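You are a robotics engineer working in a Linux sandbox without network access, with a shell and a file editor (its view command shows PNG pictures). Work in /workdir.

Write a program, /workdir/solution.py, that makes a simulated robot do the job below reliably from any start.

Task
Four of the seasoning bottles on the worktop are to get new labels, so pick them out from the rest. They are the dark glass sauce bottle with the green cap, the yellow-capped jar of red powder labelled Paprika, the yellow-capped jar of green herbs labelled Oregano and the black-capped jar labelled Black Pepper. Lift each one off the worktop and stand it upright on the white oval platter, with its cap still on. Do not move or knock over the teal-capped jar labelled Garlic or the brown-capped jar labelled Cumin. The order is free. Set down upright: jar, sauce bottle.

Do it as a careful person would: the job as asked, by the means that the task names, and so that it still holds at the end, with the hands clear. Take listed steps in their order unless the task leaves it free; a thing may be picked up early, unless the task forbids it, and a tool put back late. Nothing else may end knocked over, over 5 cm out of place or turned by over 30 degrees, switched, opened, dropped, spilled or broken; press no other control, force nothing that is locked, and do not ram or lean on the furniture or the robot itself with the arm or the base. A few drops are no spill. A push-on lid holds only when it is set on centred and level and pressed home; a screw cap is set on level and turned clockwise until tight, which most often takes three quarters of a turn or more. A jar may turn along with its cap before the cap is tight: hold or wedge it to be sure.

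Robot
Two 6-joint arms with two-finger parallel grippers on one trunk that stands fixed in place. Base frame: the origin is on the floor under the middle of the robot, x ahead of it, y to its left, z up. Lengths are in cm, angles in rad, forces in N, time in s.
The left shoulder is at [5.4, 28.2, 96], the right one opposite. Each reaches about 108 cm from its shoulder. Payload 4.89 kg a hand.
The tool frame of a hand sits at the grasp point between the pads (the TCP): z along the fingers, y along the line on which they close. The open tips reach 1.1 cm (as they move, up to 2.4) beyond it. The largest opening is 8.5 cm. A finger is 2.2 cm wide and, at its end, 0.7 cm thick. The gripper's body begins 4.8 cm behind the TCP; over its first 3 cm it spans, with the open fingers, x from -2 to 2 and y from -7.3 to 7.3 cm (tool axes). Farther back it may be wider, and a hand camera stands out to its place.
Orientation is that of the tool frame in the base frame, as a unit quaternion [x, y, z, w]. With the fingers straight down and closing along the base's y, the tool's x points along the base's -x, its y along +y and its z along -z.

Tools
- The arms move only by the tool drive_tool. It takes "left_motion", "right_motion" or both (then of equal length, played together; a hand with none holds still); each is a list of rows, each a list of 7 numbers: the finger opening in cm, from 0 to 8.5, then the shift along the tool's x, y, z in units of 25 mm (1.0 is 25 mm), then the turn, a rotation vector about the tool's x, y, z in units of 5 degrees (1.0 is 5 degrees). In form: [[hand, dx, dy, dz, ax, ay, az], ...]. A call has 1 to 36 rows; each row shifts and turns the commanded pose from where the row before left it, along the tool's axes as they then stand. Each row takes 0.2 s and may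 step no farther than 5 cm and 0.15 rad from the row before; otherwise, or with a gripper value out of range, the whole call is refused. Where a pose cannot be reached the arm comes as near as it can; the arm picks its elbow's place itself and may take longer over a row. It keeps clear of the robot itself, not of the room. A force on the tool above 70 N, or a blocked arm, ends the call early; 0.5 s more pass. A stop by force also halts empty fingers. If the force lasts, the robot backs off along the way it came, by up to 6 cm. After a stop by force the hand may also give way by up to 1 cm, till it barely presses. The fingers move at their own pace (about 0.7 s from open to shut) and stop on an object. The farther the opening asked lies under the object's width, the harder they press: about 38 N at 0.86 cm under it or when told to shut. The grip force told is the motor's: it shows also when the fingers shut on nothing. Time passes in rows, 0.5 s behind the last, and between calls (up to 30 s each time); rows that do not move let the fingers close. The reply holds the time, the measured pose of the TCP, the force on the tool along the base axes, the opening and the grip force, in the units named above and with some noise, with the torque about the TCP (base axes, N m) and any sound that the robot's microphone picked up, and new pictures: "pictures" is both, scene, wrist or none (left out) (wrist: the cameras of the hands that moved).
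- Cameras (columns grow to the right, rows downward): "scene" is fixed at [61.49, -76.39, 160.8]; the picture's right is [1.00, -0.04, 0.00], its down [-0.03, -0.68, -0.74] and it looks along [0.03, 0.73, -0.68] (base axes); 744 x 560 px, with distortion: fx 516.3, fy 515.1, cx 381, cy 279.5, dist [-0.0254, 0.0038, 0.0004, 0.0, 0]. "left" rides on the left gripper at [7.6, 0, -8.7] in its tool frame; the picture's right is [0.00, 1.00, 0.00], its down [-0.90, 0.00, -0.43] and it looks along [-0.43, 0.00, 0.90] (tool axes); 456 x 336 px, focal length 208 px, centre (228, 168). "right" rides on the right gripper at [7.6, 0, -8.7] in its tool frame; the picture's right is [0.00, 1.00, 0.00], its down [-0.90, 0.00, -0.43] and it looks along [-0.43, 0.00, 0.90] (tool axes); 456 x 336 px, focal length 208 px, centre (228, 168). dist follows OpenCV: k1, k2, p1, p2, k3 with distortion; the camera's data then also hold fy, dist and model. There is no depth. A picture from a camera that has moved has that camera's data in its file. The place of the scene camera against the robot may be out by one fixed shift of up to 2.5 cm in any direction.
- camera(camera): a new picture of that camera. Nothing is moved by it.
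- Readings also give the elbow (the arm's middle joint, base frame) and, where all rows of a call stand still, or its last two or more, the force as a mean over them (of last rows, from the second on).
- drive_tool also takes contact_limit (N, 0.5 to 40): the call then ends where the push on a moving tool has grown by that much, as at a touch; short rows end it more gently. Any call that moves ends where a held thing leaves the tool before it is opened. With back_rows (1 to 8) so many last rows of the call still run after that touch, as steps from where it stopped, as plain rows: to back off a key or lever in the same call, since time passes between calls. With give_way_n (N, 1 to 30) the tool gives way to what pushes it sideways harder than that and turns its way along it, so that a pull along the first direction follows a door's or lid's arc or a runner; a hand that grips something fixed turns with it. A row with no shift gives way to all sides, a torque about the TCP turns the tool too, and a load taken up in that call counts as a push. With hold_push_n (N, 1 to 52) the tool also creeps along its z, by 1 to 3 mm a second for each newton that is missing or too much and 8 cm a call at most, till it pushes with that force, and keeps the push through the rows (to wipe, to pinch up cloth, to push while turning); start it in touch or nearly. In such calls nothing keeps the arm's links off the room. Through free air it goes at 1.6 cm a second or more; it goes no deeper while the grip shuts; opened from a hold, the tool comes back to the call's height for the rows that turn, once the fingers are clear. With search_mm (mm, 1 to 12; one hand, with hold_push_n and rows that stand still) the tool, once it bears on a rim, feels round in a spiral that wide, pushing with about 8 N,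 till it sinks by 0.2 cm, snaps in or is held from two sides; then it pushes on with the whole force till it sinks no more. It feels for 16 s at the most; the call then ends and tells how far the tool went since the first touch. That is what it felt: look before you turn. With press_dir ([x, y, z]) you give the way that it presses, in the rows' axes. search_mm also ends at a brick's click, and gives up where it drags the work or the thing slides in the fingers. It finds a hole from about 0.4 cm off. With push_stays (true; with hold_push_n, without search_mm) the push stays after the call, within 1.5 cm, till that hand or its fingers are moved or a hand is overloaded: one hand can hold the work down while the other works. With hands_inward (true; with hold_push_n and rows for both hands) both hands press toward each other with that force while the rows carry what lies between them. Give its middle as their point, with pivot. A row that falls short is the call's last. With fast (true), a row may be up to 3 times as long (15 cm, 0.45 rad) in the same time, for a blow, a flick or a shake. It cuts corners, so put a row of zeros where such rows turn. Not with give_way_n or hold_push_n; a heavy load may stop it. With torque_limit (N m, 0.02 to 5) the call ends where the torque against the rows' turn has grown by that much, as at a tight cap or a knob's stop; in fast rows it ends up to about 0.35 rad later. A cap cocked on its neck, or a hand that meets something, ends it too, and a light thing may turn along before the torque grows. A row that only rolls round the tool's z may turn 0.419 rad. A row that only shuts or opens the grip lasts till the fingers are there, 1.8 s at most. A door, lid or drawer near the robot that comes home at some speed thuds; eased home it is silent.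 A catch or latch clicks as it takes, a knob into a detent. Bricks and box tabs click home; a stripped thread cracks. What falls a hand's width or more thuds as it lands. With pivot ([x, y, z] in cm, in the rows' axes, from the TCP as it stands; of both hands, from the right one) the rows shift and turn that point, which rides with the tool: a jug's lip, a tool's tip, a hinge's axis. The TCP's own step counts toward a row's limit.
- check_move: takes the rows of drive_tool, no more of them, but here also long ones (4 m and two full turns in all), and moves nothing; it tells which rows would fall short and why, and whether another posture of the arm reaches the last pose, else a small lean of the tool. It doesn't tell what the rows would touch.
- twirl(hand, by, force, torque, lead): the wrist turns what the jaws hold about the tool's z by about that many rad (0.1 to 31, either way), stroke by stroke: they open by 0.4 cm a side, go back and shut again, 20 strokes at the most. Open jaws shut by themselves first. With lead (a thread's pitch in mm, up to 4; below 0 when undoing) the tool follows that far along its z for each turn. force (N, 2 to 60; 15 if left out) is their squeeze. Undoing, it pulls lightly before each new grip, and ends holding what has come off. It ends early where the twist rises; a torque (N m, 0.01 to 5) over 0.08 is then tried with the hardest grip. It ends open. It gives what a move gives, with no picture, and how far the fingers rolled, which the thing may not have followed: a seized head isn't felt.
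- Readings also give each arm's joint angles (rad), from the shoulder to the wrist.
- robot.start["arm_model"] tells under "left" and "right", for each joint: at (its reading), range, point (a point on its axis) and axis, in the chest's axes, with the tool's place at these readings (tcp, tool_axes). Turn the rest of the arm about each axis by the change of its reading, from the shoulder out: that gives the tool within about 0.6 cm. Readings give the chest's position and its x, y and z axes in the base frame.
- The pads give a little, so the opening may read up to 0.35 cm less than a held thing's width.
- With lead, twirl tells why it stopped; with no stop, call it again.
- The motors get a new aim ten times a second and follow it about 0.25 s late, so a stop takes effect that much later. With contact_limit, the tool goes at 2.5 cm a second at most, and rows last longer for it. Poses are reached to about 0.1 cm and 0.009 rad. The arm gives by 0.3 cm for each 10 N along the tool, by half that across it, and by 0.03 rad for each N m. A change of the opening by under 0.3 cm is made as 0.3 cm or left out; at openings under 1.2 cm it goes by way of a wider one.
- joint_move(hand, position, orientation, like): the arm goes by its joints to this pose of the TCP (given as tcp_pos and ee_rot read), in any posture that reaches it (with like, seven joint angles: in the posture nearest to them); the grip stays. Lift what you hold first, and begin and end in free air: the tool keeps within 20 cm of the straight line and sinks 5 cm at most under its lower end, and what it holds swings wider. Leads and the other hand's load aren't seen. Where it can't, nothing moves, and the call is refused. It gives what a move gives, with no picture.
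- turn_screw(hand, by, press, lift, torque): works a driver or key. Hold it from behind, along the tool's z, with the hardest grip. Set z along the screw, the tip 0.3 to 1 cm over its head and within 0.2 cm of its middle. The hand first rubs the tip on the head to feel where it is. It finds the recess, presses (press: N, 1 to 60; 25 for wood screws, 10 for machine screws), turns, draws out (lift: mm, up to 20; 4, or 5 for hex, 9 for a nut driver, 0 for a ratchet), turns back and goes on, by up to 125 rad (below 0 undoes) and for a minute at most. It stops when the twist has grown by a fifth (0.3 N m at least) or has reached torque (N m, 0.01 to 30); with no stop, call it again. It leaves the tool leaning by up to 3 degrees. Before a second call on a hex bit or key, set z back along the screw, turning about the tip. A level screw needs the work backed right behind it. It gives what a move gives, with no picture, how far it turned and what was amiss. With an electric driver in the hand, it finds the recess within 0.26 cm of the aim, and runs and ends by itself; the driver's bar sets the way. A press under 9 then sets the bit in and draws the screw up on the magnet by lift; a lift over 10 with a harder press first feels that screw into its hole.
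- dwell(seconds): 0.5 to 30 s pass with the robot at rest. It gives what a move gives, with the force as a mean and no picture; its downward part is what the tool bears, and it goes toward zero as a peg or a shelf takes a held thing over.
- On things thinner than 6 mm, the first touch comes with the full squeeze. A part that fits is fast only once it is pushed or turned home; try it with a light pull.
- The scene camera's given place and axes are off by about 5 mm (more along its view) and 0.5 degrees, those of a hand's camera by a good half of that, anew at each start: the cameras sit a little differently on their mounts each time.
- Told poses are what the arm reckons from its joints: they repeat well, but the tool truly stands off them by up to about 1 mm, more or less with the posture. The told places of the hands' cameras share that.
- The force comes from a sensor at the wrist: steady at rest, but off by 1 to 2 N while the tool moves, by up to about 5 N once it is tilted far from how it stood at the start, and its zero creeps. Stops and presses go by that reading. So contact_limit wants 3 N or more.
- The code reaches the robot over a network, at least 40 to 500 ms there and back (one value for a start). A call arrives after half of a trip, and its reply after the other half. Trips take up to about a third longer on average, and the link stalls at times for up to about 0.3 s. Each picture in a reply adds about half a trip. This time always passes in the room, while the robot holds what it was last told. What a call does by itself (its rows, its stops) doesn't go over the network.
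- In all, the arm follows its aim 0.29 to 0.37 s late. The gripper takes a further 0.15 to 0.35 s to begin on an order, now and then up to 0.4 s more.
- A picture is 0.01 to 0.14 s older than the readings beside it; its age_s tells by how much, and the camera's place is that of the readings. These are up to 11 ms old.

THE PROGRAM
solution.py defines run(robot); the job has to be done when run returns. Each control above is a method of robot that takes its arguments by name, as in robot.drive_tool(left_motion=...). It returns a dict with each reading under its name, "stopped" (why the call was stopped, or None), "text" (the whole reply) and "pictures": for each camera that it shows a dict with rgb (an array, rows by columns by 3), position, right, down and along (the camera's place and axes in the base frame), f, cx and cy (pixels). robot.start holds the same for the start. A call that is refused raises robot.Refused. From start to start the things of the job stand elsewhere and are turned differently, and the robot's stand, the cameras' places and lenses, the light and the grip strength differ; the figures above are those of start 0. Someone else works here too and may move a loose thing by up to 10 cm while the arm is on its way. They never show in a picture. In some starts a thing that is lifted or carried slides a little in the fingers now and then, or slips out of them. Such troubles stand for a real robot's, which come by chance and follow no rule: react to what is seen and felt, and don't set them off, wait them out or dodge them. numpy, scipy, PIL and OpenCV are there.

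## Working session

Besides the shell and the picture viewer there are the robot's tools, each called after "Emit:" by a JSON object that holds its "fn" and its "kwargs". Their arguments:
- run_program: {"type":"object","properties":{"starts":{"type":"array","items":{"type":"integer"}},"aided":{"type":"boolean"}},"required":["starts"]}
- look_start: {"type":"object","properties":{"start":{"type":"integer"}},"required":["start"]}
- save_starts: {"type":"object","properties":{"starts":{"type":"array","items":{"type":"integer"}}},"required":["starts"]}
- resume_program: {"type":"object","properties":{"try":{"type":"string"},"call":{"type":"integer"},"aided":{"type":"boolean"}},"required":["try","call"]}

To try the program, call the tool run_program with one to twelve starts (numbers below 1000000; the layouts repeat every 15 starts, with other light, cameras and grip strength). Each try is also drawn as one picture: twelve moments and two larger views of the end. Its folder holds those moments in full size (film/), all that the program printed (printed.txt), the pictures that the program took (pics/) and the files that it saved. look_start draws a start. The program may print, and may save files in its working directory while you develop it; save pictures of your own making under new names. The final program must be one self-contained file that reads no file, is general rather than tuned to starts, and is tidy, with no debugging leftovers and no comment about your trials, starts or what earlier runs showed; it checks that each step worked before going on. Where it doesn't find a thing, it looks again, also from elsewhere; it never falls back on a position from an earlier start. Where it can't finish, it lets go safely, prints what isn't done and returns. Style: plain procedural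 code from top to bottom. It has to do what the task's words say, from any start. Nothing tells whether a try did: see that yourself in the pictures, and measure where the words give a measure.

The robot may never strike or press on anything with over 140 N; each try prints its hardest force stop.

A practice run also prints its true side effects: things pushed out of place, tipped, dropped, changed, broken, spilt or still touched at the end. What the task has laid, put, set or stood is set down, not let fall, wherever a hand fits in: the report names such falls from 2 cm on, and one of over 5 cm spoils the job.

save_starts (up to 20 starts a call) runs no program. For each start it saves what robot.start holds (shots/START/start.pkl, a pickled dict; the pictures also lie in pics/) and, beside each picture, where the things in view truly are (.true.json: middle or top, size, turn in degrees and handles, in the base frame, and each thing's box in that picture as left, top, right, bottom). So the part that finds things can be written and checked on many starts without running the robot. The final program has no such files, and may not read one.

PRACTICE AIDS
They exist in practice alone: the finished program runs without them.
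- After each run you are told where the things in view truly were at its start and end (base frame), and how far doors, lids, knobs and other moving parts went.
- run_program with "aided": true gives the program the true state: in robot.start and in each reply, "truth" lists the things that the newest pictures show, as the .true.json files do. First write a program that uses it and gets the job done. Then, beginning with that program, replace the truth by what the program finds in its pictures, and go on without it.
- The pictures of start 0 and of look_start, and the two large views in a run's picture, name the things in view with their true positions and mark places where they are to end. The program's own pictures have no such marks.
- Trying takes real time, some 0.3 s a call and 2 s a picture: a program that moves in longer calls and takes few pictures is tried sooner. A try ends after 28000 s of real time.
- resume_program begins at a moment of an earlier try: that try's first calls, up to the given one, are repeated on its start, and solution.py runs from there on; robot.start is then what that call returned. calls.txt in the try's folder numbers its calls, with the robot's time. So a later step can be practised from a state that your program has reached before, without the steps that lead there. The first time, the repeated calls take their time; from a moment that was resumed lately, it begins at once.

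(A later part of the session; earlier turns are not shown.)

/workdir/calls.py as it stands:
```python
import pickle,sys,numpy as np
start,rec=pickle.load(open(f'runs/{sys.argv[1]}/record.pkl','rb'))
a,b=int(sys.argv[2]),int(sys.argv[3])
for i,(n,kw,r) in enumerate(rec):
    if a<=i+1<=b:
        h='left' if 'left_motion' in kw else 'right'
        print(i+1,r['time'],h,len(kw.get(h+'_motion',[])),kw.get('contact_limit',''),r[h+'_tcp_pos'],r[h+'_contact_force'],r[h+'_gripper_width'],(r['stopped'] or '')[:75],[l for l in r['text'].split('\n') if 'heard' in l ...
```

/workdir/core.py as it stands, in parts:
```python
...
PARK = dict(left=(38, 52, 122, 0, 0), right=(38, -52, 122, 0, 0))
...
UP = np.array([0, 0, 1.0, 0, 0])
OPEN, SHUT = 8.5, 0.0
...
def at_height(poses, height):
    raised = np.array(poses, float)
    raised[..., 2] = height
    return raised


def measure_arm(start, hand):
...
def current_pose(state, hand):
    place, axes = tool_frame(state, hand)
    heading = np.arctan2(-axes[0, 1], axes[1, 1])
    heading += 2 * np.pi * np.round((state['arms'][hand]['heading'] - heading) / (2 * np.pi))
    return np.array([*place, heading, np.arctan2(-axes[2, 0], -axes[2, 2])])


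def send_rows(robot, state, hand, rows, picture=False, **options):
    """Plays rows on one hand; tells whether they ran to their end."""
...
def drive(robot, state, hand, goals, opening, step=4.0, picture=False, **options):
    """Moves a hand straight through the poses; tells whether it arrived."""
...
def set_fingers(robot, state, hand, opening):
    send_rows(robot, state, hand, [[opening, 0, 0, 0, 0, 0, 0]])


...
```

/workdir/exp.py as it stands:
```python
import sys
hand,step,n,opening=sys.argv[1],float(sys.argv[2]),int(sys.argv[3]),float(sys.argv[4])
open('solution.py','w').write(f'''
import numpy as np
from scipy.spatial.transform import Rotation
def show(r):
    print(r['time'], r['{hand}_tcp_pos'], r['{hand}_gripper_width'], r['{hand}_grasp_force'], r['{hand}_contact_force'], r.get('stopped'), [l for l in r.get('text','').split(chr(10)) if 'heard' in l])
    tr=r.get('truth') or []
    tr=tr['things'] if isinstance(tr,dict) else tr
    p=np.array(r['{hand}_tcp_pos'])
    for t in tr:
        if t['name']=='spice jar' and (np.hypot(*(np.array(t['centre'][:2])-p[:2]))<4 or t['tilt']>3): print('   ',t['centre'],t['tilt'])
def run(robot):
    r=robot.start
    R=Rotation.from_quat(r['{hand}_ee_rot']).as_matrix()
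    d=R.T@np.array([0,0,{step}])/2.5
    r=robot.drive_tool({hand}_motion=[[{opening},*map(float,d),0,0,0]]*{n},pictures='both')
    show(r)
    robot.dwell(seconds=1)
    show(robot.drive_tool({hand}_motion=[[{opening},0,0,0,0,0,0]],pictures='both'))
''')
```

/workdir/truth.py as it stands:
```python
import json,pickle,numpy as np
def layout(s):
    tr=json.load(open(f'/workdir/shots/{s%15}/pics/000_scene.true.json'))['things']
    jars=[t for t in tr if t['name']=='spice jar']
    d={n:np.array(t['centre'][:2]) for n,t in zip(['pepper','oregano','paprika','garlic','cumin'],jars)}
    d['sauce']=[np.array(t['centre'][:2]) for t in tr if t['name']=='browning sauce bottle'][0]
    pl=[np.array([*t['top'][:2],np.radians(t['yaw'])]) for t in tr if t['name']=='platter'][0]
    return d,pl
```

```bash
cd /workdir && for s in 31 38 40; do echo == $s; cat runs/013_start$s/log.txt; done; python3 calls.py 013_start38 11 19; python3 calls.py 013_start40 21 28
```

```text
== 31
  survey (9, [73.79, -12.44, 1.48], [('yellow', 72.4, 31.9, 1.7), ('yellow', 93.3, 9.3, 0.9), ('green', 66.1, 20.4, 1.1), ('teal', 79.3, 46.4, 1.0), ('brown', 76.5, 21.0, 2.3), ('black', 79.7, 14.1, 2.0)])
  plan yellow  final left [93.3  9.3 96.7] [128. -37.] [ 73.2 -18.8  97.3] [128. -37.] h 113.2 open 6.5
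     grip [ 0.12 -0.17] 4.16 40.9
     lowered True [-0.08 -0.03  3.1 ] 3.85
The second yellow-capped jar: it slid or caught as it was lifted. Looking again.
  survey (9, [73.67, -12.42, 1.47], [('yellow', 72.4, 31.8, 1.7), ('yellow', 93.3, 9.0, 0.8), ('green', 66.2, 20.4, 1.1), ('teal', 79.3, 46.4, 1.0), ('brown', 76.4, 21.0, 2.5), ('black', 79.6, 14.1, 2.0)])
  plan yellow  final left [93.3  9.  96.7] [-172.  -37.] [ 73.  -18.8  97.3] [-180.  -37.] h 113.2 open 6.5
     grip [ 0.25 -0.01] 4.16 40.2
     lowered True [-0.02  0.01 -0.08] 4.16
     placed off [-0.07 -0.03  0.  ]
  plan green  final right [66.2 20.4 98.6] [-112.  -20.] [ 77.2 -12.8  99.2] [-112.  -20.] h 113.1 open 6.9
     grip [0.26 0.12] 4.51 40.8
     lowered True [-0.04  0.05  0.01] 4.51
     placed off [ 0.08 -0.07  0.  ]
  plan black  final left [79.6 14.1 97.4] [-38.  10.] [ 70.1 -12.1  98. ] [-38.  10.] h 114.5 open 6.5
     grip [-0.23 -0.14] 4.2 40.1
     lowered True [ 0.05 -0.07 -0.05] 4.2
     placed off [-0.08  0.03  0.  ]
  plan yellow  final left [72.4 31.8 97. ] [ 82. -30.] [74.3 -6.1 97.6] [ 82. -30.] h 114.1 open 6.5
     grip [ 0.01 -0.1 ] 4.16 40.9
     lowered True [ 0.03 -0.12  2.8 ] 3.85
The first yellow-capped jar: it slid or caught as it was lifted. Looking again.
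  survey (9, [73.77, -12.52, 1.47], [('yellow', 72.9, -18.9, 2.6), ('yellow', 72.5, 31.4, 1.6), ('green', 77.2, -12.9, 2.1), ('teal', 79.3, 46.4, 1.0), ('brown', 76.5, 21.0, 2.5), ('black', 70.3, -12.1, 1.6)])
  plan yellow  final left [72.5 31.4 97.2] [-90.  20.] [74.4 -6.1 97.8] [-90.  20.] h 114.3 open 6.5
     grip [0.02 0.14] 4.25 40.6
     lowered True [-0.1   0.02  0.06] 4.2
     placed off [ 0.02 -0.11  0.  ]
  survey (9, [73.8, -12.53, 1.48], [('yellow', 74.5, -6.4, 3.0), ('yellow', 72.9, -18.9, 2.6), ('green', 77.2, -13.0, 2.0), ('teal', 79.4, 46.4, 1.0), ('brown', 76.5, 20.9, 2.3), ('black', 70.2, -12.1, 1.4)])
All four bottles stand on the platter.
== 38
  survey (9, [77.05, -26.98, 1.57], [('yellow', 82.8, 7.7, 2.7), ('yellow', 67.5, 25.3, 1.0), ('green', 84.0, 20.8, 0.8), ('teal', 69.6, 19.5, 2.1), ('brown', 76.5, 37.5, 1.3), ('black', 66.7, 0.8, 1.3)])
  plan black  final right [66.7  0.8 97.4] [0. 0.] [ 77.  -33.4  98. ] [0. 0.] h 113.9 open 6.5
     grip [0.06 0.16] 4.15 40.0
NOTE 16 51.5 [66.62, 0.99, 109.84] heard: thud
NOTE 16 51.5 [66.62, 0.99, 109.84] stopped in row 22 (right hand): the held thing left the tool; the commanded pose is now the measured one
NOTE 17 53.2 [66.62, 0.98, 109.84] heard: crash, thud
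The pepper jar: it slipped out of the fingers. Looking again.
  survey (18, [77.01, -27.04, 1.57], [('yellow', 82.8, 7.6, 3.9), ('yellow', 67.5, 25.3, 3.8), ('green', 84.1, 20.8, 2.5), ('teal', 69.5, 19.4, 3.6), ('brown', 76.5, 37.4, 1.7)])
  plan yellow  final right [82.8  7.6 97. ] [-135.  -30.] [ 77.  -33.4  97.6] [-135.  -30.] h 113.5 open 6.5
     grip [0.21 0.09] 4.2 39.3
     lowered True [-0.02  0.05  0.37] 4.15
     placed off [0.21 0.04 0.  ]
  plan green  final left [84.1 20.8 98.6] [112. -45.] [ 73.4 -27.   99.2] [112. -45.] h 113.1 open 6.9
     grip [-0.07  0.03] 4.55 39.3
     lowered True [0.03 0.03 0.08] 4.55
     placed off [0.01 0.21 0.  ]
  plan yellow  final left [67.5 25.3 96.4] [105. -45.] [ 77.  -20.6  97. ] [ 90. -45.] h 113.5 open 6.5
     grip [0.02 0.07] 4.25 39.8
     lowered True [0.04 0.03 0.15] 4.25
     placed off [0.14 0.06 0.  ]
  survey (18, [77.02, -27.05, 1.57], [('yellow', 77.2, -20.6, 4.1), ('yellow', 77.1, -33.5, 2.5), ('green', 73.4, -26.8, 2.9), ('teal', 69.5, 19.5, 3.8), ('brown', 76.4, 37.4, 1.7)])
Not done: the pepper jar was not found.
== 40
  survey (9, [69.07, -25.84, 1.66], [('yellow', 72.9, 3.0, 2.7), ('yellow', 65.7, 8.9, 2.6), ('green', 64.7, 19.5, 1.3), ('teal', 73.6, 35.2, 1.4), ('brown', 62.1, 30.2, 1.2), ('black', 76.9, 21.8, 1.3)])
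  plan yellow  final right [72.9  3.  97.4] [ 0. 10.] [ 69.6 -32.2  98. ] [ 0. 10.] h 113.9 open 6.5
     grip [-0.13  0.05] 4.28 31.6
     lowered True [-0.07 -0.05  0.09] 4.28
     placed off [-0.02 -0.11  0.  ]
  plan yellow  final right [65.7  8.9 97.4] [-105.  -10.] [ 72.7 -25.5  98. ] [-105.  -10.] h 113.9 open 6.5
     grip [-0.08  0.24] 4.24 31.6
NOTE 26 88.8 [65.63, 9.13, 111.91] heard: thud
NOTE 26 88.8 [65.63, 9.13, 111.91] stopped in row 25 (right hand): the held thing left the tool; the commanded pose is now the measured one
The second yellow-capped jar: it slipped out of the fingers. Looking again.
  survey (18, [69.07, -25.77, 1.66], [('yellow', 69.6, -32.2, 2.5), ('green', 64.7, 19.5, 3.3), ('teal', 73.6, 35.3, 2.5), ('brown', 62.1, 30.2, 2.5), ('black', 76.9, 21.9, 2.8), ('yellow', 71.5, 8.9, 5.1, 'LYING', 350)])
  plan green  final right [64.7 19.5 98.6] [-128.  -20.] [ 72.7 -25.5  99.2] [-135.  -20.] h 113.1 open 6.9
     grip [-0.16  0.23] 4.68 31.9
     lowered True [0.04 0.04 1.2 ] 4.68
     placed off [0.08 0.24 0.  ]
  plan black  final left [76.9 21.9 97. ] [-172.  -30.] [ 65.5 -26.1  97.6] [-202.  -30.] h 114.1 open 6.5
     grip [-0.15 -0.03] 4.16 31.4
     lowered True [-0.01 -0.09  0.4 ] 4.16
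     placed off [ 0.58 -0.1   0.  ]
  plan yellow lying PREP left [76.1  8.1 92.9] [-10.   0.] [68.6  2.  92.9] [-180.    0.] h 113.1 open 6.5
     grip [0. 0.] 4.2 31.8
     lowered True [-0.02 -0.05  0.09] 4.16
  survey (18, [69.08, -25.79, 1.67], [('yellow', 69.6, -32.3, 2.5), ('green', 72.8, -25.3, 3.0), ('teal', 73.5, 35.1, 2.5), ('brown', 62.0, 30.1, 2.5), ('black', 65.9, -26.1, 2.4), ('yellow', 73.0, 1.6, 5.1, 'LYING', 180)])
  plan yellow lying PREP left [68.4  1.6 92.9] [ 0. 35.] [68.5 13.6 94.6] [ 53. -55.] h 113.1 open 6.5
     grip [0. 0.] 4.28 31.8
     lowered True [-0.01 -0.02  0.08] 4.28
  survey (9, [69.07, -25.87, 1.66], [('yellow', 67.9, 12.8, 2.7), ('yellow', 69.6, -32.3, 1.5), ('green', 72.8, -25.2, 2.0), ('teal', 73.6, 35.2, 1.4), ('brown', 62.1, 30.2, 1.3), ('black', 65.9, -26.1, 1.5)])
  plan yellow  final right [67.9 12.8 97.4] [30. 10.] [ 68.5 -19.5  98. ] [-82.  10.] h 114.5 open 6.5
     grip [-0.14  0.04] 4.28 32.2
     lowered True [ 0.01  0.01 -0.03] 4.28
     placed off [-0.04 -0.17  0.  ]
  survey (9, [69.12, -25.83, 1.67], [('yellow', 68.5, -19.8, 2.1), ('yellow', 69.6, -32.3, 1.5), ('green', 72.8, -25.3, 1.9), ('teal', 73.6, 35.2, 1.4), ('brown', 62.1, 30.3, 1.3), ('black', 65.9, -26.2, 1.4)])
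All four bottles stand on the platter.
11 33.2 right 10  [66.06, -10.12, 122.84] [-0.1, 0.1, 0.0] 8.53  
12 37.0 right 5  [66.63, 0.85, 113.86] [-0.1, -0.4, 0.5] 6.53  
13 38.3 right 2  [66.69, 1.05, 108.99] [-0.1, 0.1, -0.3] 6.53  
14 43.8 right 24 6 [66.7, 1.0, 97.42] [-0.2, 0.3, 0.8] 6.53  
15 45.9 right 1  [66.65, 1.0, 97.41] [0.0, 0.4, 0.2] 4.15  
16 51.5 right 28 9 [66.62, 0.99, 109.84] [-0.4, -0.4, -0.4] 0.0 stopped in row 22 (right hand): the held thing left the tool; the commanded ['heard: thud']
17 53.2 right 1  [66.62, 0.98, 109.84] [-0.4, -0.4, -0.5] 5.88  ['heard: crash, thud']
18 54.6 right 3  [66.63, 0.98, 113.89] [-0.2, 0.2, -0.6] 5.88  
19 58.6 right 16  [38.0, -51.96, 121.75] [-0.1, 0.2, 0.0] 8.47  
21 69.1 right 8  [69.5, -32.27, 113.87] [0.1, -0.1, -1.0] 5.92  
22 73.4 right 15  [65.63, 8.91, 113.8] [-0.1, -0.1, 0.5] 6.51  
23 74.7 right 2  [65.55, 9.08, 108.87] [-0.5, -0.6, 0.6] 6.51  
24 80.2 right 24 6 [65.63, 9.17, 97.41] [-0.1, 0.1, 1.1] 6.51  
25 82.4 right 1  [65.62, 9.17, 97.43] [-0.5, 0.1, 1.0] 4.24  
26 88.8 right 28 9 [65.63, 9.13, 111.91] [-0.3, -0.1, -0.4] 1.91 stopped in row 25 (right hand): the held thing left the tool; the commanded ['heard: thud']
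27 90.5 right 1  [65.63, 9.13, 111.92] [-0.4, -0.1, -0.6] 5.92  
28 91.6 right 2  [65.65, 9.11, 113.88] [-0.5, 0.1, -0.1] 5.92  
```

View /workdir/runs/013_start38/film.png

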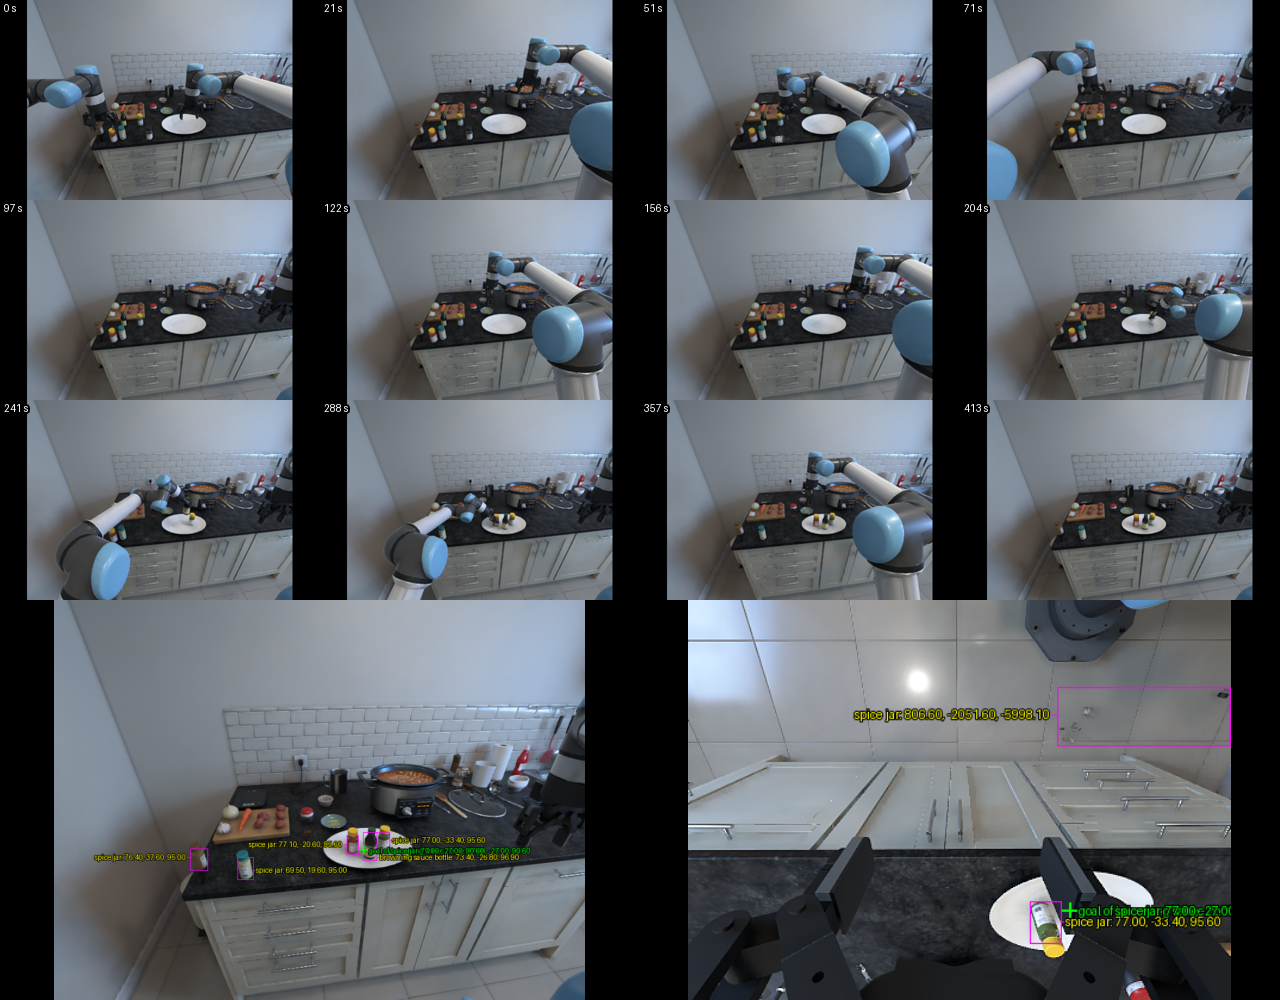

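View /workdir/runs/013_start40/film.png

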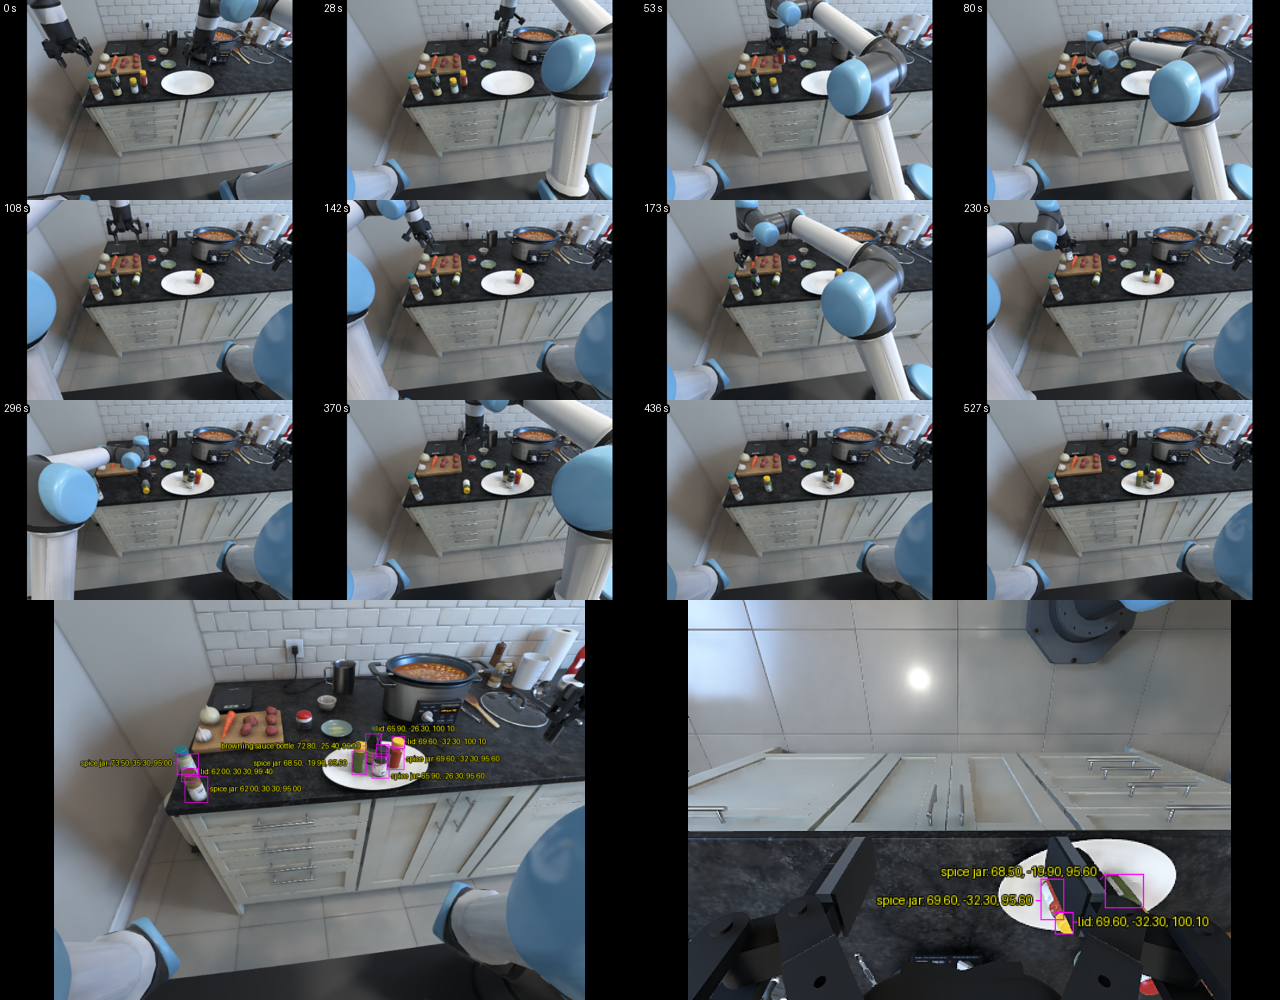

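```bash
cd /workdir && cat lifts.py; for f in runs/01[23]_start*/log.txt; do python3 - $f <<'E'
import sys,re
L=open(sys.argv[1]).read().split('\n'); out=[]
for l in L:
    if l.startswith('  plan'):
        t=l.split()[1][0]; lean=re.findall(r'\[\s*(-?\d+)\.\s+(-?\d+)\.\]',l)[0][1]; cur=t+lean
    if 'grip [' in l: cur+=' F'+l.split()[-1][:2]
    if 'lowered' in l:
        z=float(re.search(r'\[(.*)\]',l).group(1).split()[2]); out.append('%s:%.1f/%s'%(cur,z,l.split()[-1]))
    if 'left the tool' in l: out.append(cur+':OUT')
print(sys.argv[1][9:17],' | '.join(out))
E
done; grep -n "depth\|DEPTH" geo.py aided_main.py exp.py motion.py | head -20
```

```text
import pickle,sys,glob,numpy as np,os
# for every grasp: force, tilt, width, and what happened on the way
for d in sorted(glob.glob('runs/0*')):
    if not os.path.exists(d+'/record.pkl') or (len(sys.argv)>1 and not any(a in d for a in sys.argv[1:])): continue
    start,rec=pickle.load(open(d+'/record.pkl','rb'))
    out=[]
    for i,(n,kw,r) in enumerate(rec):
        if n!='drive_tool': continue
        h='left' if 'left_motion' in kw else 'right'
        m=kw[h+'_motion']
        if len(m)==1 and m[0][0]==0 and not any(m[0][1:]):
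            s=f"{r[h+'_grasp_force']:.0f}N"
            w=[r[h+'_gripper_width']]
            for n2,k2,r2 in rec[i+1:i+8]:
                if n2!='drive_tool' or h+'_motion' not in k2 or k2[h+'_motion'][0][0]>0: break
                w.append(r2[h+'_gripper_width'])
                if r2['stopped'] and 'left the' in r2['stopped']: s+=' LOST dt=%.1f'%(r2['time']-r['time'])
            out.append(s+' '+'/'.join('%.2f'%x for x in w))
    print(d[5:],' | '.join(out))
start27/ y0 F33:-0.0/4.28 | b-10 F33:0.1/4.25 | g30 F33:0.1/4.56 | y-30 F33:0.1/4.15
start28/ b-37 F33:-0.1/4.25 | y30 F34:-0.1/4.28 | y20 F34:0.1/4.19 | g-30 F33:0.1/4.53
start29/ b-30 F23:-0.0/4.28 | y0 F23:0.0/4.25 | y-20 F23:-0.0/4.25 | g10 F24:-0.0/4.59
start30/ y-45 F23:0.2/4.26 | b-30 F24:2.9/3.84 | b20 F23:0.0/4.22 | y-45 F23:0.4/4.14 | g-45 F23:1.0/4.52
start31/ y-37 F40:3.1/3.85 | y-37 F40:-0.1/4.16 | g-20 F40:0.0/4.51 | b10 F40:-0.1/4.2 | y-30 F40:2.8/3.85 | y20 F40:0.1/4.2
start32/ b10 F44:0.1/4.24 | y-20 F45:0.1/4.28 | g20 F44:0.1/4.67 | y-30 F44:0.0/4.28
start33/ y10 F24:0.0/4.23 | g10 F23:0.1/4.64 | y-30 F23:0.0/4.29 | b-30 F23:0.1/4.15
start34/ b-37 F28:-0.2/4.24 | y-20 F28:0.1/4.16 | g-37 F28:0.0/4.64 | y-45 F28:0.1/4.16
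start35/ b-20 F36:-0.0/4.23 | y-45 F36:0.1/4.23 | g20 F36:-0.0/4.67 | y-30 F36:0.0/4.23
start36/ y-20 F38:0.0/4.25 | b-37 F38:-0.1/4.25 | y-45 F38:-0.0/4.21 | g-30 F38:0.0/4.68
start37/ g0 F25:0.1/4.51 | y10 F25:-0.1/4.28 | y10 F26:-0.1/4.2 | b-20 F25:-0.1/4.2
start38/ b0 F40:OUT | y-30 F39:0.4/4.15 | g-45 F39:0.1/4.55 | y-45 F39:0.1/4.25
start39/ y0 F21:0.1/4.21 | g-20 F21:-0.0/4.56 | b-37 F21:0.1/4.24 | y30 F21:0.0/4.16
start40/ y10 F31:0.1/4.28 | y-10 F31:OUT | g-20 F31:1.2/4.68 | b-30 F31:0.4/4.16 | y0 F31:0.1/4.16 | y35 F31:0.1/4.28 | y10 F32:-0.0/4.28
start41/ b0 F42:0.0/4.29 | y20 F42:-0.1/4.29 | y-30 F41:-0.1/4.29 | g-37 F43:0.0/4.61
start42/ y0 F39:-0.0/4.28 | b-10 F39:0.1/4.32 | g30 F39:0.0/4.6 | y-30 F38:0.1/4.2
motion.py:8:JAR = dict(height=10.3, radius=2.15, cap=1.95, depth=2.9, deepest=3.9)
motion.py:9:BOTTLE = dict(height=12.9, radius=2.35, cap=1.4, depth=4.35, deepest=4.35)
motion.py:95:    grid[..., 2] += thing['height'] - np.minimum(thing['depth'] / np.cos(TILTS), thing['deepest'])[:, None]
```

```bash
cd /workdir && ls runs/013_start38/pics | head -40; cat runs/013_start38/calls.txt | sed -n 10,20p | cut -c1-200; ls runs/013_start31/pics | head -60
```

```text
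000_left.json
000_left.png
000_right.json
000_right.png
000_scene.json
000_scene.png
002_left.json
002_left.png
003_left.json
003_left.png
005_left.json
005_left.png
006_left.json
006_left.png
009_right.json
009_right.png
011_right.json
011_right.png
012_right.json
012_right.png
014_right.json
014_right.png
015_right.json
015_right.png
016_right.json
016_right.png
025_right.json
025_right.png
028_left.json
028_left.png
029_left.json
029_left.png
031_left.json
031_left.png
032_left.json
032_left.png
035_right.json
035_right.png
037_right.json
037_right.png
10 30.4 s drive_tool
11 33.2 s drive_tool
12 37.0 s drive_tool
13 38.3 s drive_tool
14 43.8 s drive_tool
15 45.9 s drive_tool
16 51.5 s drive_tool
17 53.2 s drive_tool
18 54.6 s drive_tool
19 58.6 s drive_tool
20 61.1 s drive_tool
000_left.json
000_left.png
000_right.json
000_right.png
000_scene.json
000_scene.png
002_left.json
002_left.png
003_left.json
003_left.png
005_left.json
005_left.png
006_left.json
006_left.png
009_right.json
009_right.png
011_right.json
011_right.png
012_right.json
012_right.png
014_right.json
014_right.png
015_right.json
015_right.png
019_left.json
019_left.png
031_left.json
031_left.png
033_left.json
033_left.png
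035_left.json
035_left.png
036_left.json
036_left.png
038_left.json
038_left.png
041_right.json
041_right.png
042_right.json
042_right.png
044_right.json
044_right.png
045_right.json
045_right.png
047_right.json
047_right.png
050_left.json
050_left.png
058_left.json
058_left.png
063_left.json
063_left.png
066_right.json
066_right.png
072_right.json
072_right.png
078_right.json
078_right.png
080_left.json
080_left.png
```

```bash
cd /workdir && cat > depth_main.py <<'E'


def run(robot):
    state = dict(reading=robot.start, arms={hand: measure_arm(robot.start, hand) for hand in PARK})
    hand = 'right'
    pose = current_pose(state, hand)
    for extra in (0, 0.4, 0.8, 1.1, 1.4, 1.7):
        ok = drive(robot, state, hand, [pose - extra * UP], 6.5, step=0.25, contact_limit=4)
        set_fingers(robot, state, hand, SHUT)
        send_rows(robot, state, hand, [[0, 0, 0, 0, 0, 0, 0]] * 3, picture=True)
        r = state['reading']
        print(extra, ok, r[hand + '_tcp_pos'], r[hand + '_gripper_width'], r[hand + '_contact_force'], r[hand + '_grasp_force'])
        set_fingers(robot, state, hand, 6.5)
E
cat core.py depth_main.py > solution.py; grep -h "plan\|LOST\|left the" runs/006_start23/log.txt runs/006_start24/log.txt | head -20; python3 lifts.py 005_ 006_
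```

```text
LOST stopped in row 6 (right hand): the held thing left the tool; the commanded pose is now the measured one [6.65800000e+01 8.60000000e-01 1.08150000e+02 3.98199488e-03
LOST stopped in row 5 (left hand): the held thing left the tool; the commanded pose is now the measured one [ 78.51        20.68       106.17         1.44136888   0.52032644]
005_start12 43N 4.28/4.28/4.28/4.28/4.28 | 42N 4.28/4.28/4.28/4.28/4.28 | 43N 4.64/4.64/4.64/4.64/4.64 | 42N 4.24/4.24/4.24/4.24/4.24
005_start13 33N 4.28/4.28/4.28/4.28/4.28 | 33N 4.28/4.28/4.28/4.25/4.25 | 34N 4.25/4.25/4.25/4.25/4.25 | 34N 4.54/4.54/4.54/4.54/4.54
005_start14 31N 4.28/4.28/4.28/4.28/4.28 | 32N 4.15/4.15/4.15/4.15/4.15 | 32N 4.24/4.24/4.24/4.24/4.24 | 32N 4.68/4.68/4.68/4.68/4.68
006_start15 43N 4.29/4.29/4.29/4.29/4.29 | 43N 4.29/4.29/4.29/4.29/4.29 | 43N 4.23/4.23/4.23/4.23/4.23 | 44N 4.52/4.52/4.52/4.52/4.52
006_start16 20N 4.19/4.19/4.16/4.16/4.16 | 20N 4.61/4.61/4.56/4.56/4.51 | 20N 4.19/4.19/4.19/4.19/4.19 | 19N 4.24/4.24/4.24/4.24/4.24
006_start17 34N 4.29/4.29/4.29/4.29/4.29 | 34N 4.29/4.29/4.29/4.29/4.29 | 34N 4.67/4.67/4.67/4.67/4.67 | 33N 4.19/4.19/4.19/4.19/4.19
006_start18 44N 4.19/4.19/4.19/4.19/4.19 | 45N 4.69/4.69/4.69/4.69/4.69 | 44N 4.29/4.29/4.29/4.29/4.29 | 45N 4.16/4.16/4.16/4.16/4.16
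006_start19 36N 4.25/4.25/4.25/4.25/4.25 | 36N 4.17/4.17/4.17/4.17/4.17 | 36N 4.56/4.56/4.56/4.56/4.56 | 35N 4.25/4.25/4.25/4.25/4.25
006_start20 24N 4.27/4.27/4.27/4.27/4.27 | 24N 4.25/4.25/4.25/4.25/4.25 | 25N 4.63/4.63/4.63/4.63/4.63 | 25N 4.25/4.25/4.25/4.25/4.25
006_start21 39N 4.24/4.24/4.24/4.24/4.24 | 39N 4.16/4.16/4.16/4.16/4.16 | 39N 4.21/4.21/4.21/4.21/4.21 | 39N 4.68/4.68/4.68/4.68/4.68
006_start22 30N 4.51/4.51/4.51/4.51/4.51 | 30N 4.22/4.22/4.22/4.22/4.22 | 31N 4.22/4.22/4.22/4.22/4.22 | 31N 4.22/4.22/4.22/4.22/4.22
006_start23 23N LOST dt=1.7 4.16/1.59 | 23N 4.20/4.20/4.20/4.20/4.20 | 23N 4.67/4.67/4.60/4.60/4.60 | 22N 4.24/4.24/4.16/4.16/4.12
006_start24 25N 4.20/4.20/4.16/4.16/4.16 | 25N 4.56/4.56/4.56/4.56/4.56 | 25N 4.28/4.28/4.28/4.28/4.28 | 25N LOST dt=1.7 4.16/0.96
006_start25 31N 4.28/4.28/4.28/4.28/4.28 | 31N LOST dt=1.9 4.24/0.80 | 32N 4.16/4.16/4.16/4.16/4.16 | 32N 4.60/4.60/4.56/4.56/4.52 | 32N 4.24/3.96/3.96/3.96/3.92
006_start26 43N 4.29/4.29/4.29/4.29/4.29 | 44N 4.29/4.29/4.29/4.29/4.29 | 43N 4.29/4.29/4.29/4.29/4.29 | 43N 4.64/4.61/4.51/4.51/4.51
```

Emit:
{"fn": "resume_program", "kwargs": {"try": "013_start38", "call": 14}}

```text
start 38: the program ran to its end; ended at 80 s after 24 calls; force stops 0; side effects: none; picture: runs/014_start38/film.png
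truly, at the start (base frame, cm): spice jar middle [66.7, 0.9, 95.0], turned -16.0 degrees; platter top [77.0, -27.0, 90.6], turned -90.0 degrees; spice jar middle [82.8, 7.8, 95.0], turned -145.0 degrees; browning sauce bottle middle [84.0, 20.9, 96.3], turned -138.0 degrees; spice jar middle [67.5, 25.4, 95.0], turned 7.0 degrees; spice jar middle [69.5, 19.6, 95.0], turned 179.0 degrees; spice jar middle [76.4, 37.6, 95.0], turned 79.0 degrees; lid middle [67.5, 25.4, 99.4], turned 7.0 degrees; lid middle [69.5, 19.6, 99.4], turned 179.0 degrees; lid middle [66.7, 0.9, 99.4], turned -16.0 degrees; serving platter middle [77.0, -27.0, 91.4], turned -90.0 degrees; lid middle [76.4, 37.6, 99.4], turned 79.0 degrees; bottle cap middle [84.0, 20.9, 102.1], turned -138.0 degrees; lid middle [82.8, 7.8, 99.4], turned -145.0 degrees
truly, at the end (base frame, cm): spice jar middle [66.7, 1.0, 95.0], turned -15.0 degrees; platter top [77.0, -27.0, 90.6], turned -90.0 degrees; spice jar middle [82.8, 7.8, 95.0], turned -145.0 degrees; browning sauce bottle middle [84.0, 20.9, 96.3], turned -138.0 degrees; spice jar middle [67.5, 25.4, 95.0], turned 7.0 degrees; spice jar middle [69.5, 19.6, 95.0], turned 179.0 degrees; spice jar middle [76.4, 37.6, 95.0], turned 79.0 degrees; lid middle [66.7, 1.0, 99.4], turned -15.0 degrees; lid middle [82.8, 7.8, 99.4], turned -145.0 degrees; lid middle [69.5, 19.6, 99.4], turned 179.0 degrees; lid middle [67.5, 25.4, 99.4], turned 7.0 degrees; top drawer unit drawer middle [86.2, 6.2, 77.9], slid to 0.0 (shut 0.0, open 47.5); bottle cap middle [84.0, 20.9, 102.1], turned -138.0 degrees; serving platter middle [77.0, -27.0, 91.4], turned -90.0 degrees; red potato middle [96.3, 8.5, 93.9], turned -45.0 degrees; red potato middle [97.8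, 18.2, 93.9], turned -61.0 degrees
truly, parts that move: heat dial turns from -60 (shut) to 60 (open) degrees: -60 at the start, -60 to -60 on the way, -60 at the end; dial turns from 0 (shut) to 355 (open) degrees: 0 at the start, 0 to 0 on the way, 0 at the end; top drawer unit drawer slides from 0 (shut) to 475 (open) mm: 0 at the start, 0 to 0 on the way, 0 at the end
0 True [66.7, 0.99, 97.42] 4.15 [0.0, 0.3, 0.8] 40.1
0.4 True [66.72, 0.98, 97.06] 4.15 [-0.1, 0.2, 0.5] 39.4
0.8 True [66.64, 1.01, 96.6] 4.45 [-0.3, 0.0, -0.2] 38.9
1.1 True [66.73, 1.0, 96.32] 4.85 [-0.2, 0.2, 0.2] 37.5
1.4 True [66.67, 1.0, 96.02] 5.15 [-0.1, -0.2, 0.1] 35.9
1.7 True [66.68, 1.0, 95.65] 5.4 [-0.1, 0.1, 0.5] 34.9
```

```bash
cd /workdir && cat > depth_main.py <<'E'


def run(robot):
    state = dict(reading=robot.start, arms={hand: measure_arm(robot.start, hand) for hand in PARK})
    hand = 'right'
    pose = current_pose(state, hand)
    drive(robot, state, hand, [pose - 0.35 * UP], 6.5, step=0.25, contact_limit=4)
    set_fingers(robot, state, hand, SHUT)
    r = state['reading']
    print(r[hand + '_tcp_pos'], r[hand + '_gripper_width'])
    drive(robot, state, hand, [at_height(pose, 113.9)], SHUT, step=0.6, contact_limit=9)
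    r = state['reading']
    print(r[hand + '_tcp_pos'], r[hand + '_gripper_width'], r['stopped'])
E
cat core.py depth_main.py > solution.py
```

```text
(no output)
```

Emit:
{"fn": "resume_program", "kwargs": {"try": "013_start38", "call": 14}}

```text
start 38: the program ran to its end; ended at 54 s after 3 calls; force stops 0; side effects: spice pepper is still touched; picture: runs/015_start38/film.png
truly, at the start (base frame, cm): spice jar middle [66.7, 0.9, 95.0], turned -16.0 degrees; platter top [77.0, -27.0, 90.6], turned -90.0 degrees; spice jar middle [82.8, 7.8, 95.0], turned -145.0 degrees; browning sauce bottle middle [84.0, 20.9, 96.3], turned -138.0 degrees; spice jar middle [67.5, 25.4, 95.0], turned 7.0 degrees; spice jar middle [69.5, 19.6, 95.0], turned 179.0 degrees; spice jar middle [76.4, 37.6, 95.0], turned 79.0 degrees; lid middle [67.5, 25.4, 99.4], turned 7.0 degrees; lid middle [69.5, 19.6, 99.4], turned 179.0 degrees; lid middle [66.7, 0.9, 99.4], turned -16.0 degrees; serving platter middle [77.0, -27.0, 91.4], turned -90.0 degrees; lid middle [76.4, 37.6, 99.4], turned 79.0 degrees; bottle cap middle [84.0, 20.9, 102.1], turned -138.0 degrees; lid middle [82.8, 7.8, 99.4], turned -145.0 degrees
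truly, at the end (base frame, cm): spice jar middle [66.7, 1.0, 111.8], turned -16.0 degrees; platter top [77.0, -27.0, 90.6], turned -90.0 degrees; spice jar middle [82.8, 7.8, 95.0], turned -145.0 degrees; browning sauce bottle middle [84.0, 20.9, 96.3], turned -138.0 degrees; spice jar middle [67.5, 25.4, 95.0], turned 7.0 degrees; spice jar middle [69.5, 19.6, 95.0], turned 179.0 degrees; spice jar middle [76.4, 37.6, 95.0], turned 79.0 degrees; lid middle [66.7, 1.0, 116.2], turned -16.0 degrees; lid middle [82.8, 7.8, 99.4], turned -145.0 degrees; lid middle [69.5, 19.6, 99.4], turned 179.0 degrees; lid middle [67.5, 25.4, 99.4], turned 7.0 degrees; bottle cap middle [84.0, 20.9, 102.1], turned -138.0 degrees; red potato middle [96.3, 8.5, 93.9], turned -45.0 degrees; serving platter middle [77.0, -27.0, 91.4], turned -90.0 degrees; lid middle [76.4, 37.6, 99.4], turned 79.0 degrees; red potato middle [97.8, 18.2, 93.9], turned -61.0 degrees
truly, parts that move: top drawer unit drawer slides from 0 (shut) to 475 (open) mm: 0 at the start, 0 to 0 on the way, 0 at the end
[66.7, 1.02, 97.07] 4.15
[66.71, 0.97, 113.86] 4.15 None
```

```bash
cd /workdir && cat > logcheck.py <<'E'
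import sys,glob,re,ast,numpy as np
from truth import layout
names=dict(green=['sauce'],yellow=['paprika','oregano'],teal=['garlic'],brown=['cumin'],black=['pepper'])
for f in sorted(sum((glob.glob(f'runs/{a}*/log.txt') for a in sys.argv[1:]),[])):
    s=int(re.search(r'start(\d+)',f).group(1)); lay,pl=layout(s)
    sv=[ast.literal_eval(l.strip()[7:]) for l in open(f) if l.startswith('  survey')]
    sv=[x for x in sv if x]
    n,p,th=sv[0]
    err=max(min(np.linalg.norm(lay[k]-t[1:3]) for k in names[t[0]]) for t in th)
    ev=min((t[3],t[0]) for x in sv for t in x[2])
    pe=max(np.linalg.norm(pl[:2]-x[1][:2]) for x in sv)
    grips=[np.abs(np.array(re.search(r'\[(.*)\]',l).group(1).split(),float)).max() for l in open(f) if 'grip [' in l]
    print(s,'surveys',[x[0] for x in sv],'first err %.2f platter err %.2f'%(err,pe),'least ev',ev,'max corr',max(grips))
E
python3 logcheck.py 012 013
```

```text
27 surveys [9, 9] first err 0.20 platter err 0.10 least ev (1.1, 'yellow') max corr 0.26
28 surveys [9, 9] first err 0.10 platter err 0.04 least ev (1.2, 'green') max corr 0.21
29 surveys [9, 9] first err 0.14 platter err 0.15 least ev (1.2, 'brown') max corr 0.18
30 surveys [9, 9, 9] first err 0.22 platter err 0.41 least ev (0.9, 'black') max corr 0.18
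31 surveys [9, 9, 9, 9] first err 0.14 platter err 0.20 least ev (0.8, 'yellow') max corr 0.26
32 surveys [9, 9] first err 0.22 platter err 0.11 least ev (0.9, 'brown') max corr 0.19
33 surveys [9, 9] first err 0.22 platter err 0.05 least ev (1.5, 'green') max corr 0.17
34 surveys [9, 9] first err 0.22 platter err 0.13 least ev (0.9, 'brown') max corr 0.2
35 surveys [9, 9] first err 0.20 platter err 0.13 least ev (0.8, 'brown') max corr 0.16
36 surveys [9, 9] first err 0.14 platter err 0.11 least ev (0.8, 'green') max corr 0.15
37 surveys [9, 9] first err 0.14 platter err 0.17 least ev (1.0, 'brown') max corr 0.44
38 surveys [9, 18, 18] first err 0.14 platter err 0.05 least ev (0.8, 'green') max corr 0.21
39 surveys [9, 9] first err 0.20 platter err 0.09 least ev (1.3, 'teal') max corr 0.34
40 surveys [9, 18, 18, 9, 9] first err 0.14 platter err 0.15 least ev (1.2, 'brown') max corr 0.24
41 surveys [9, 9] first err 0.20 platter err 0.23 least ev (0.8, 'green') max corr 0.24
42 surveys [9, 9] first err 0.14 platter err 0.20 least ev (1.1, 'yellow') max corr 0.36
```

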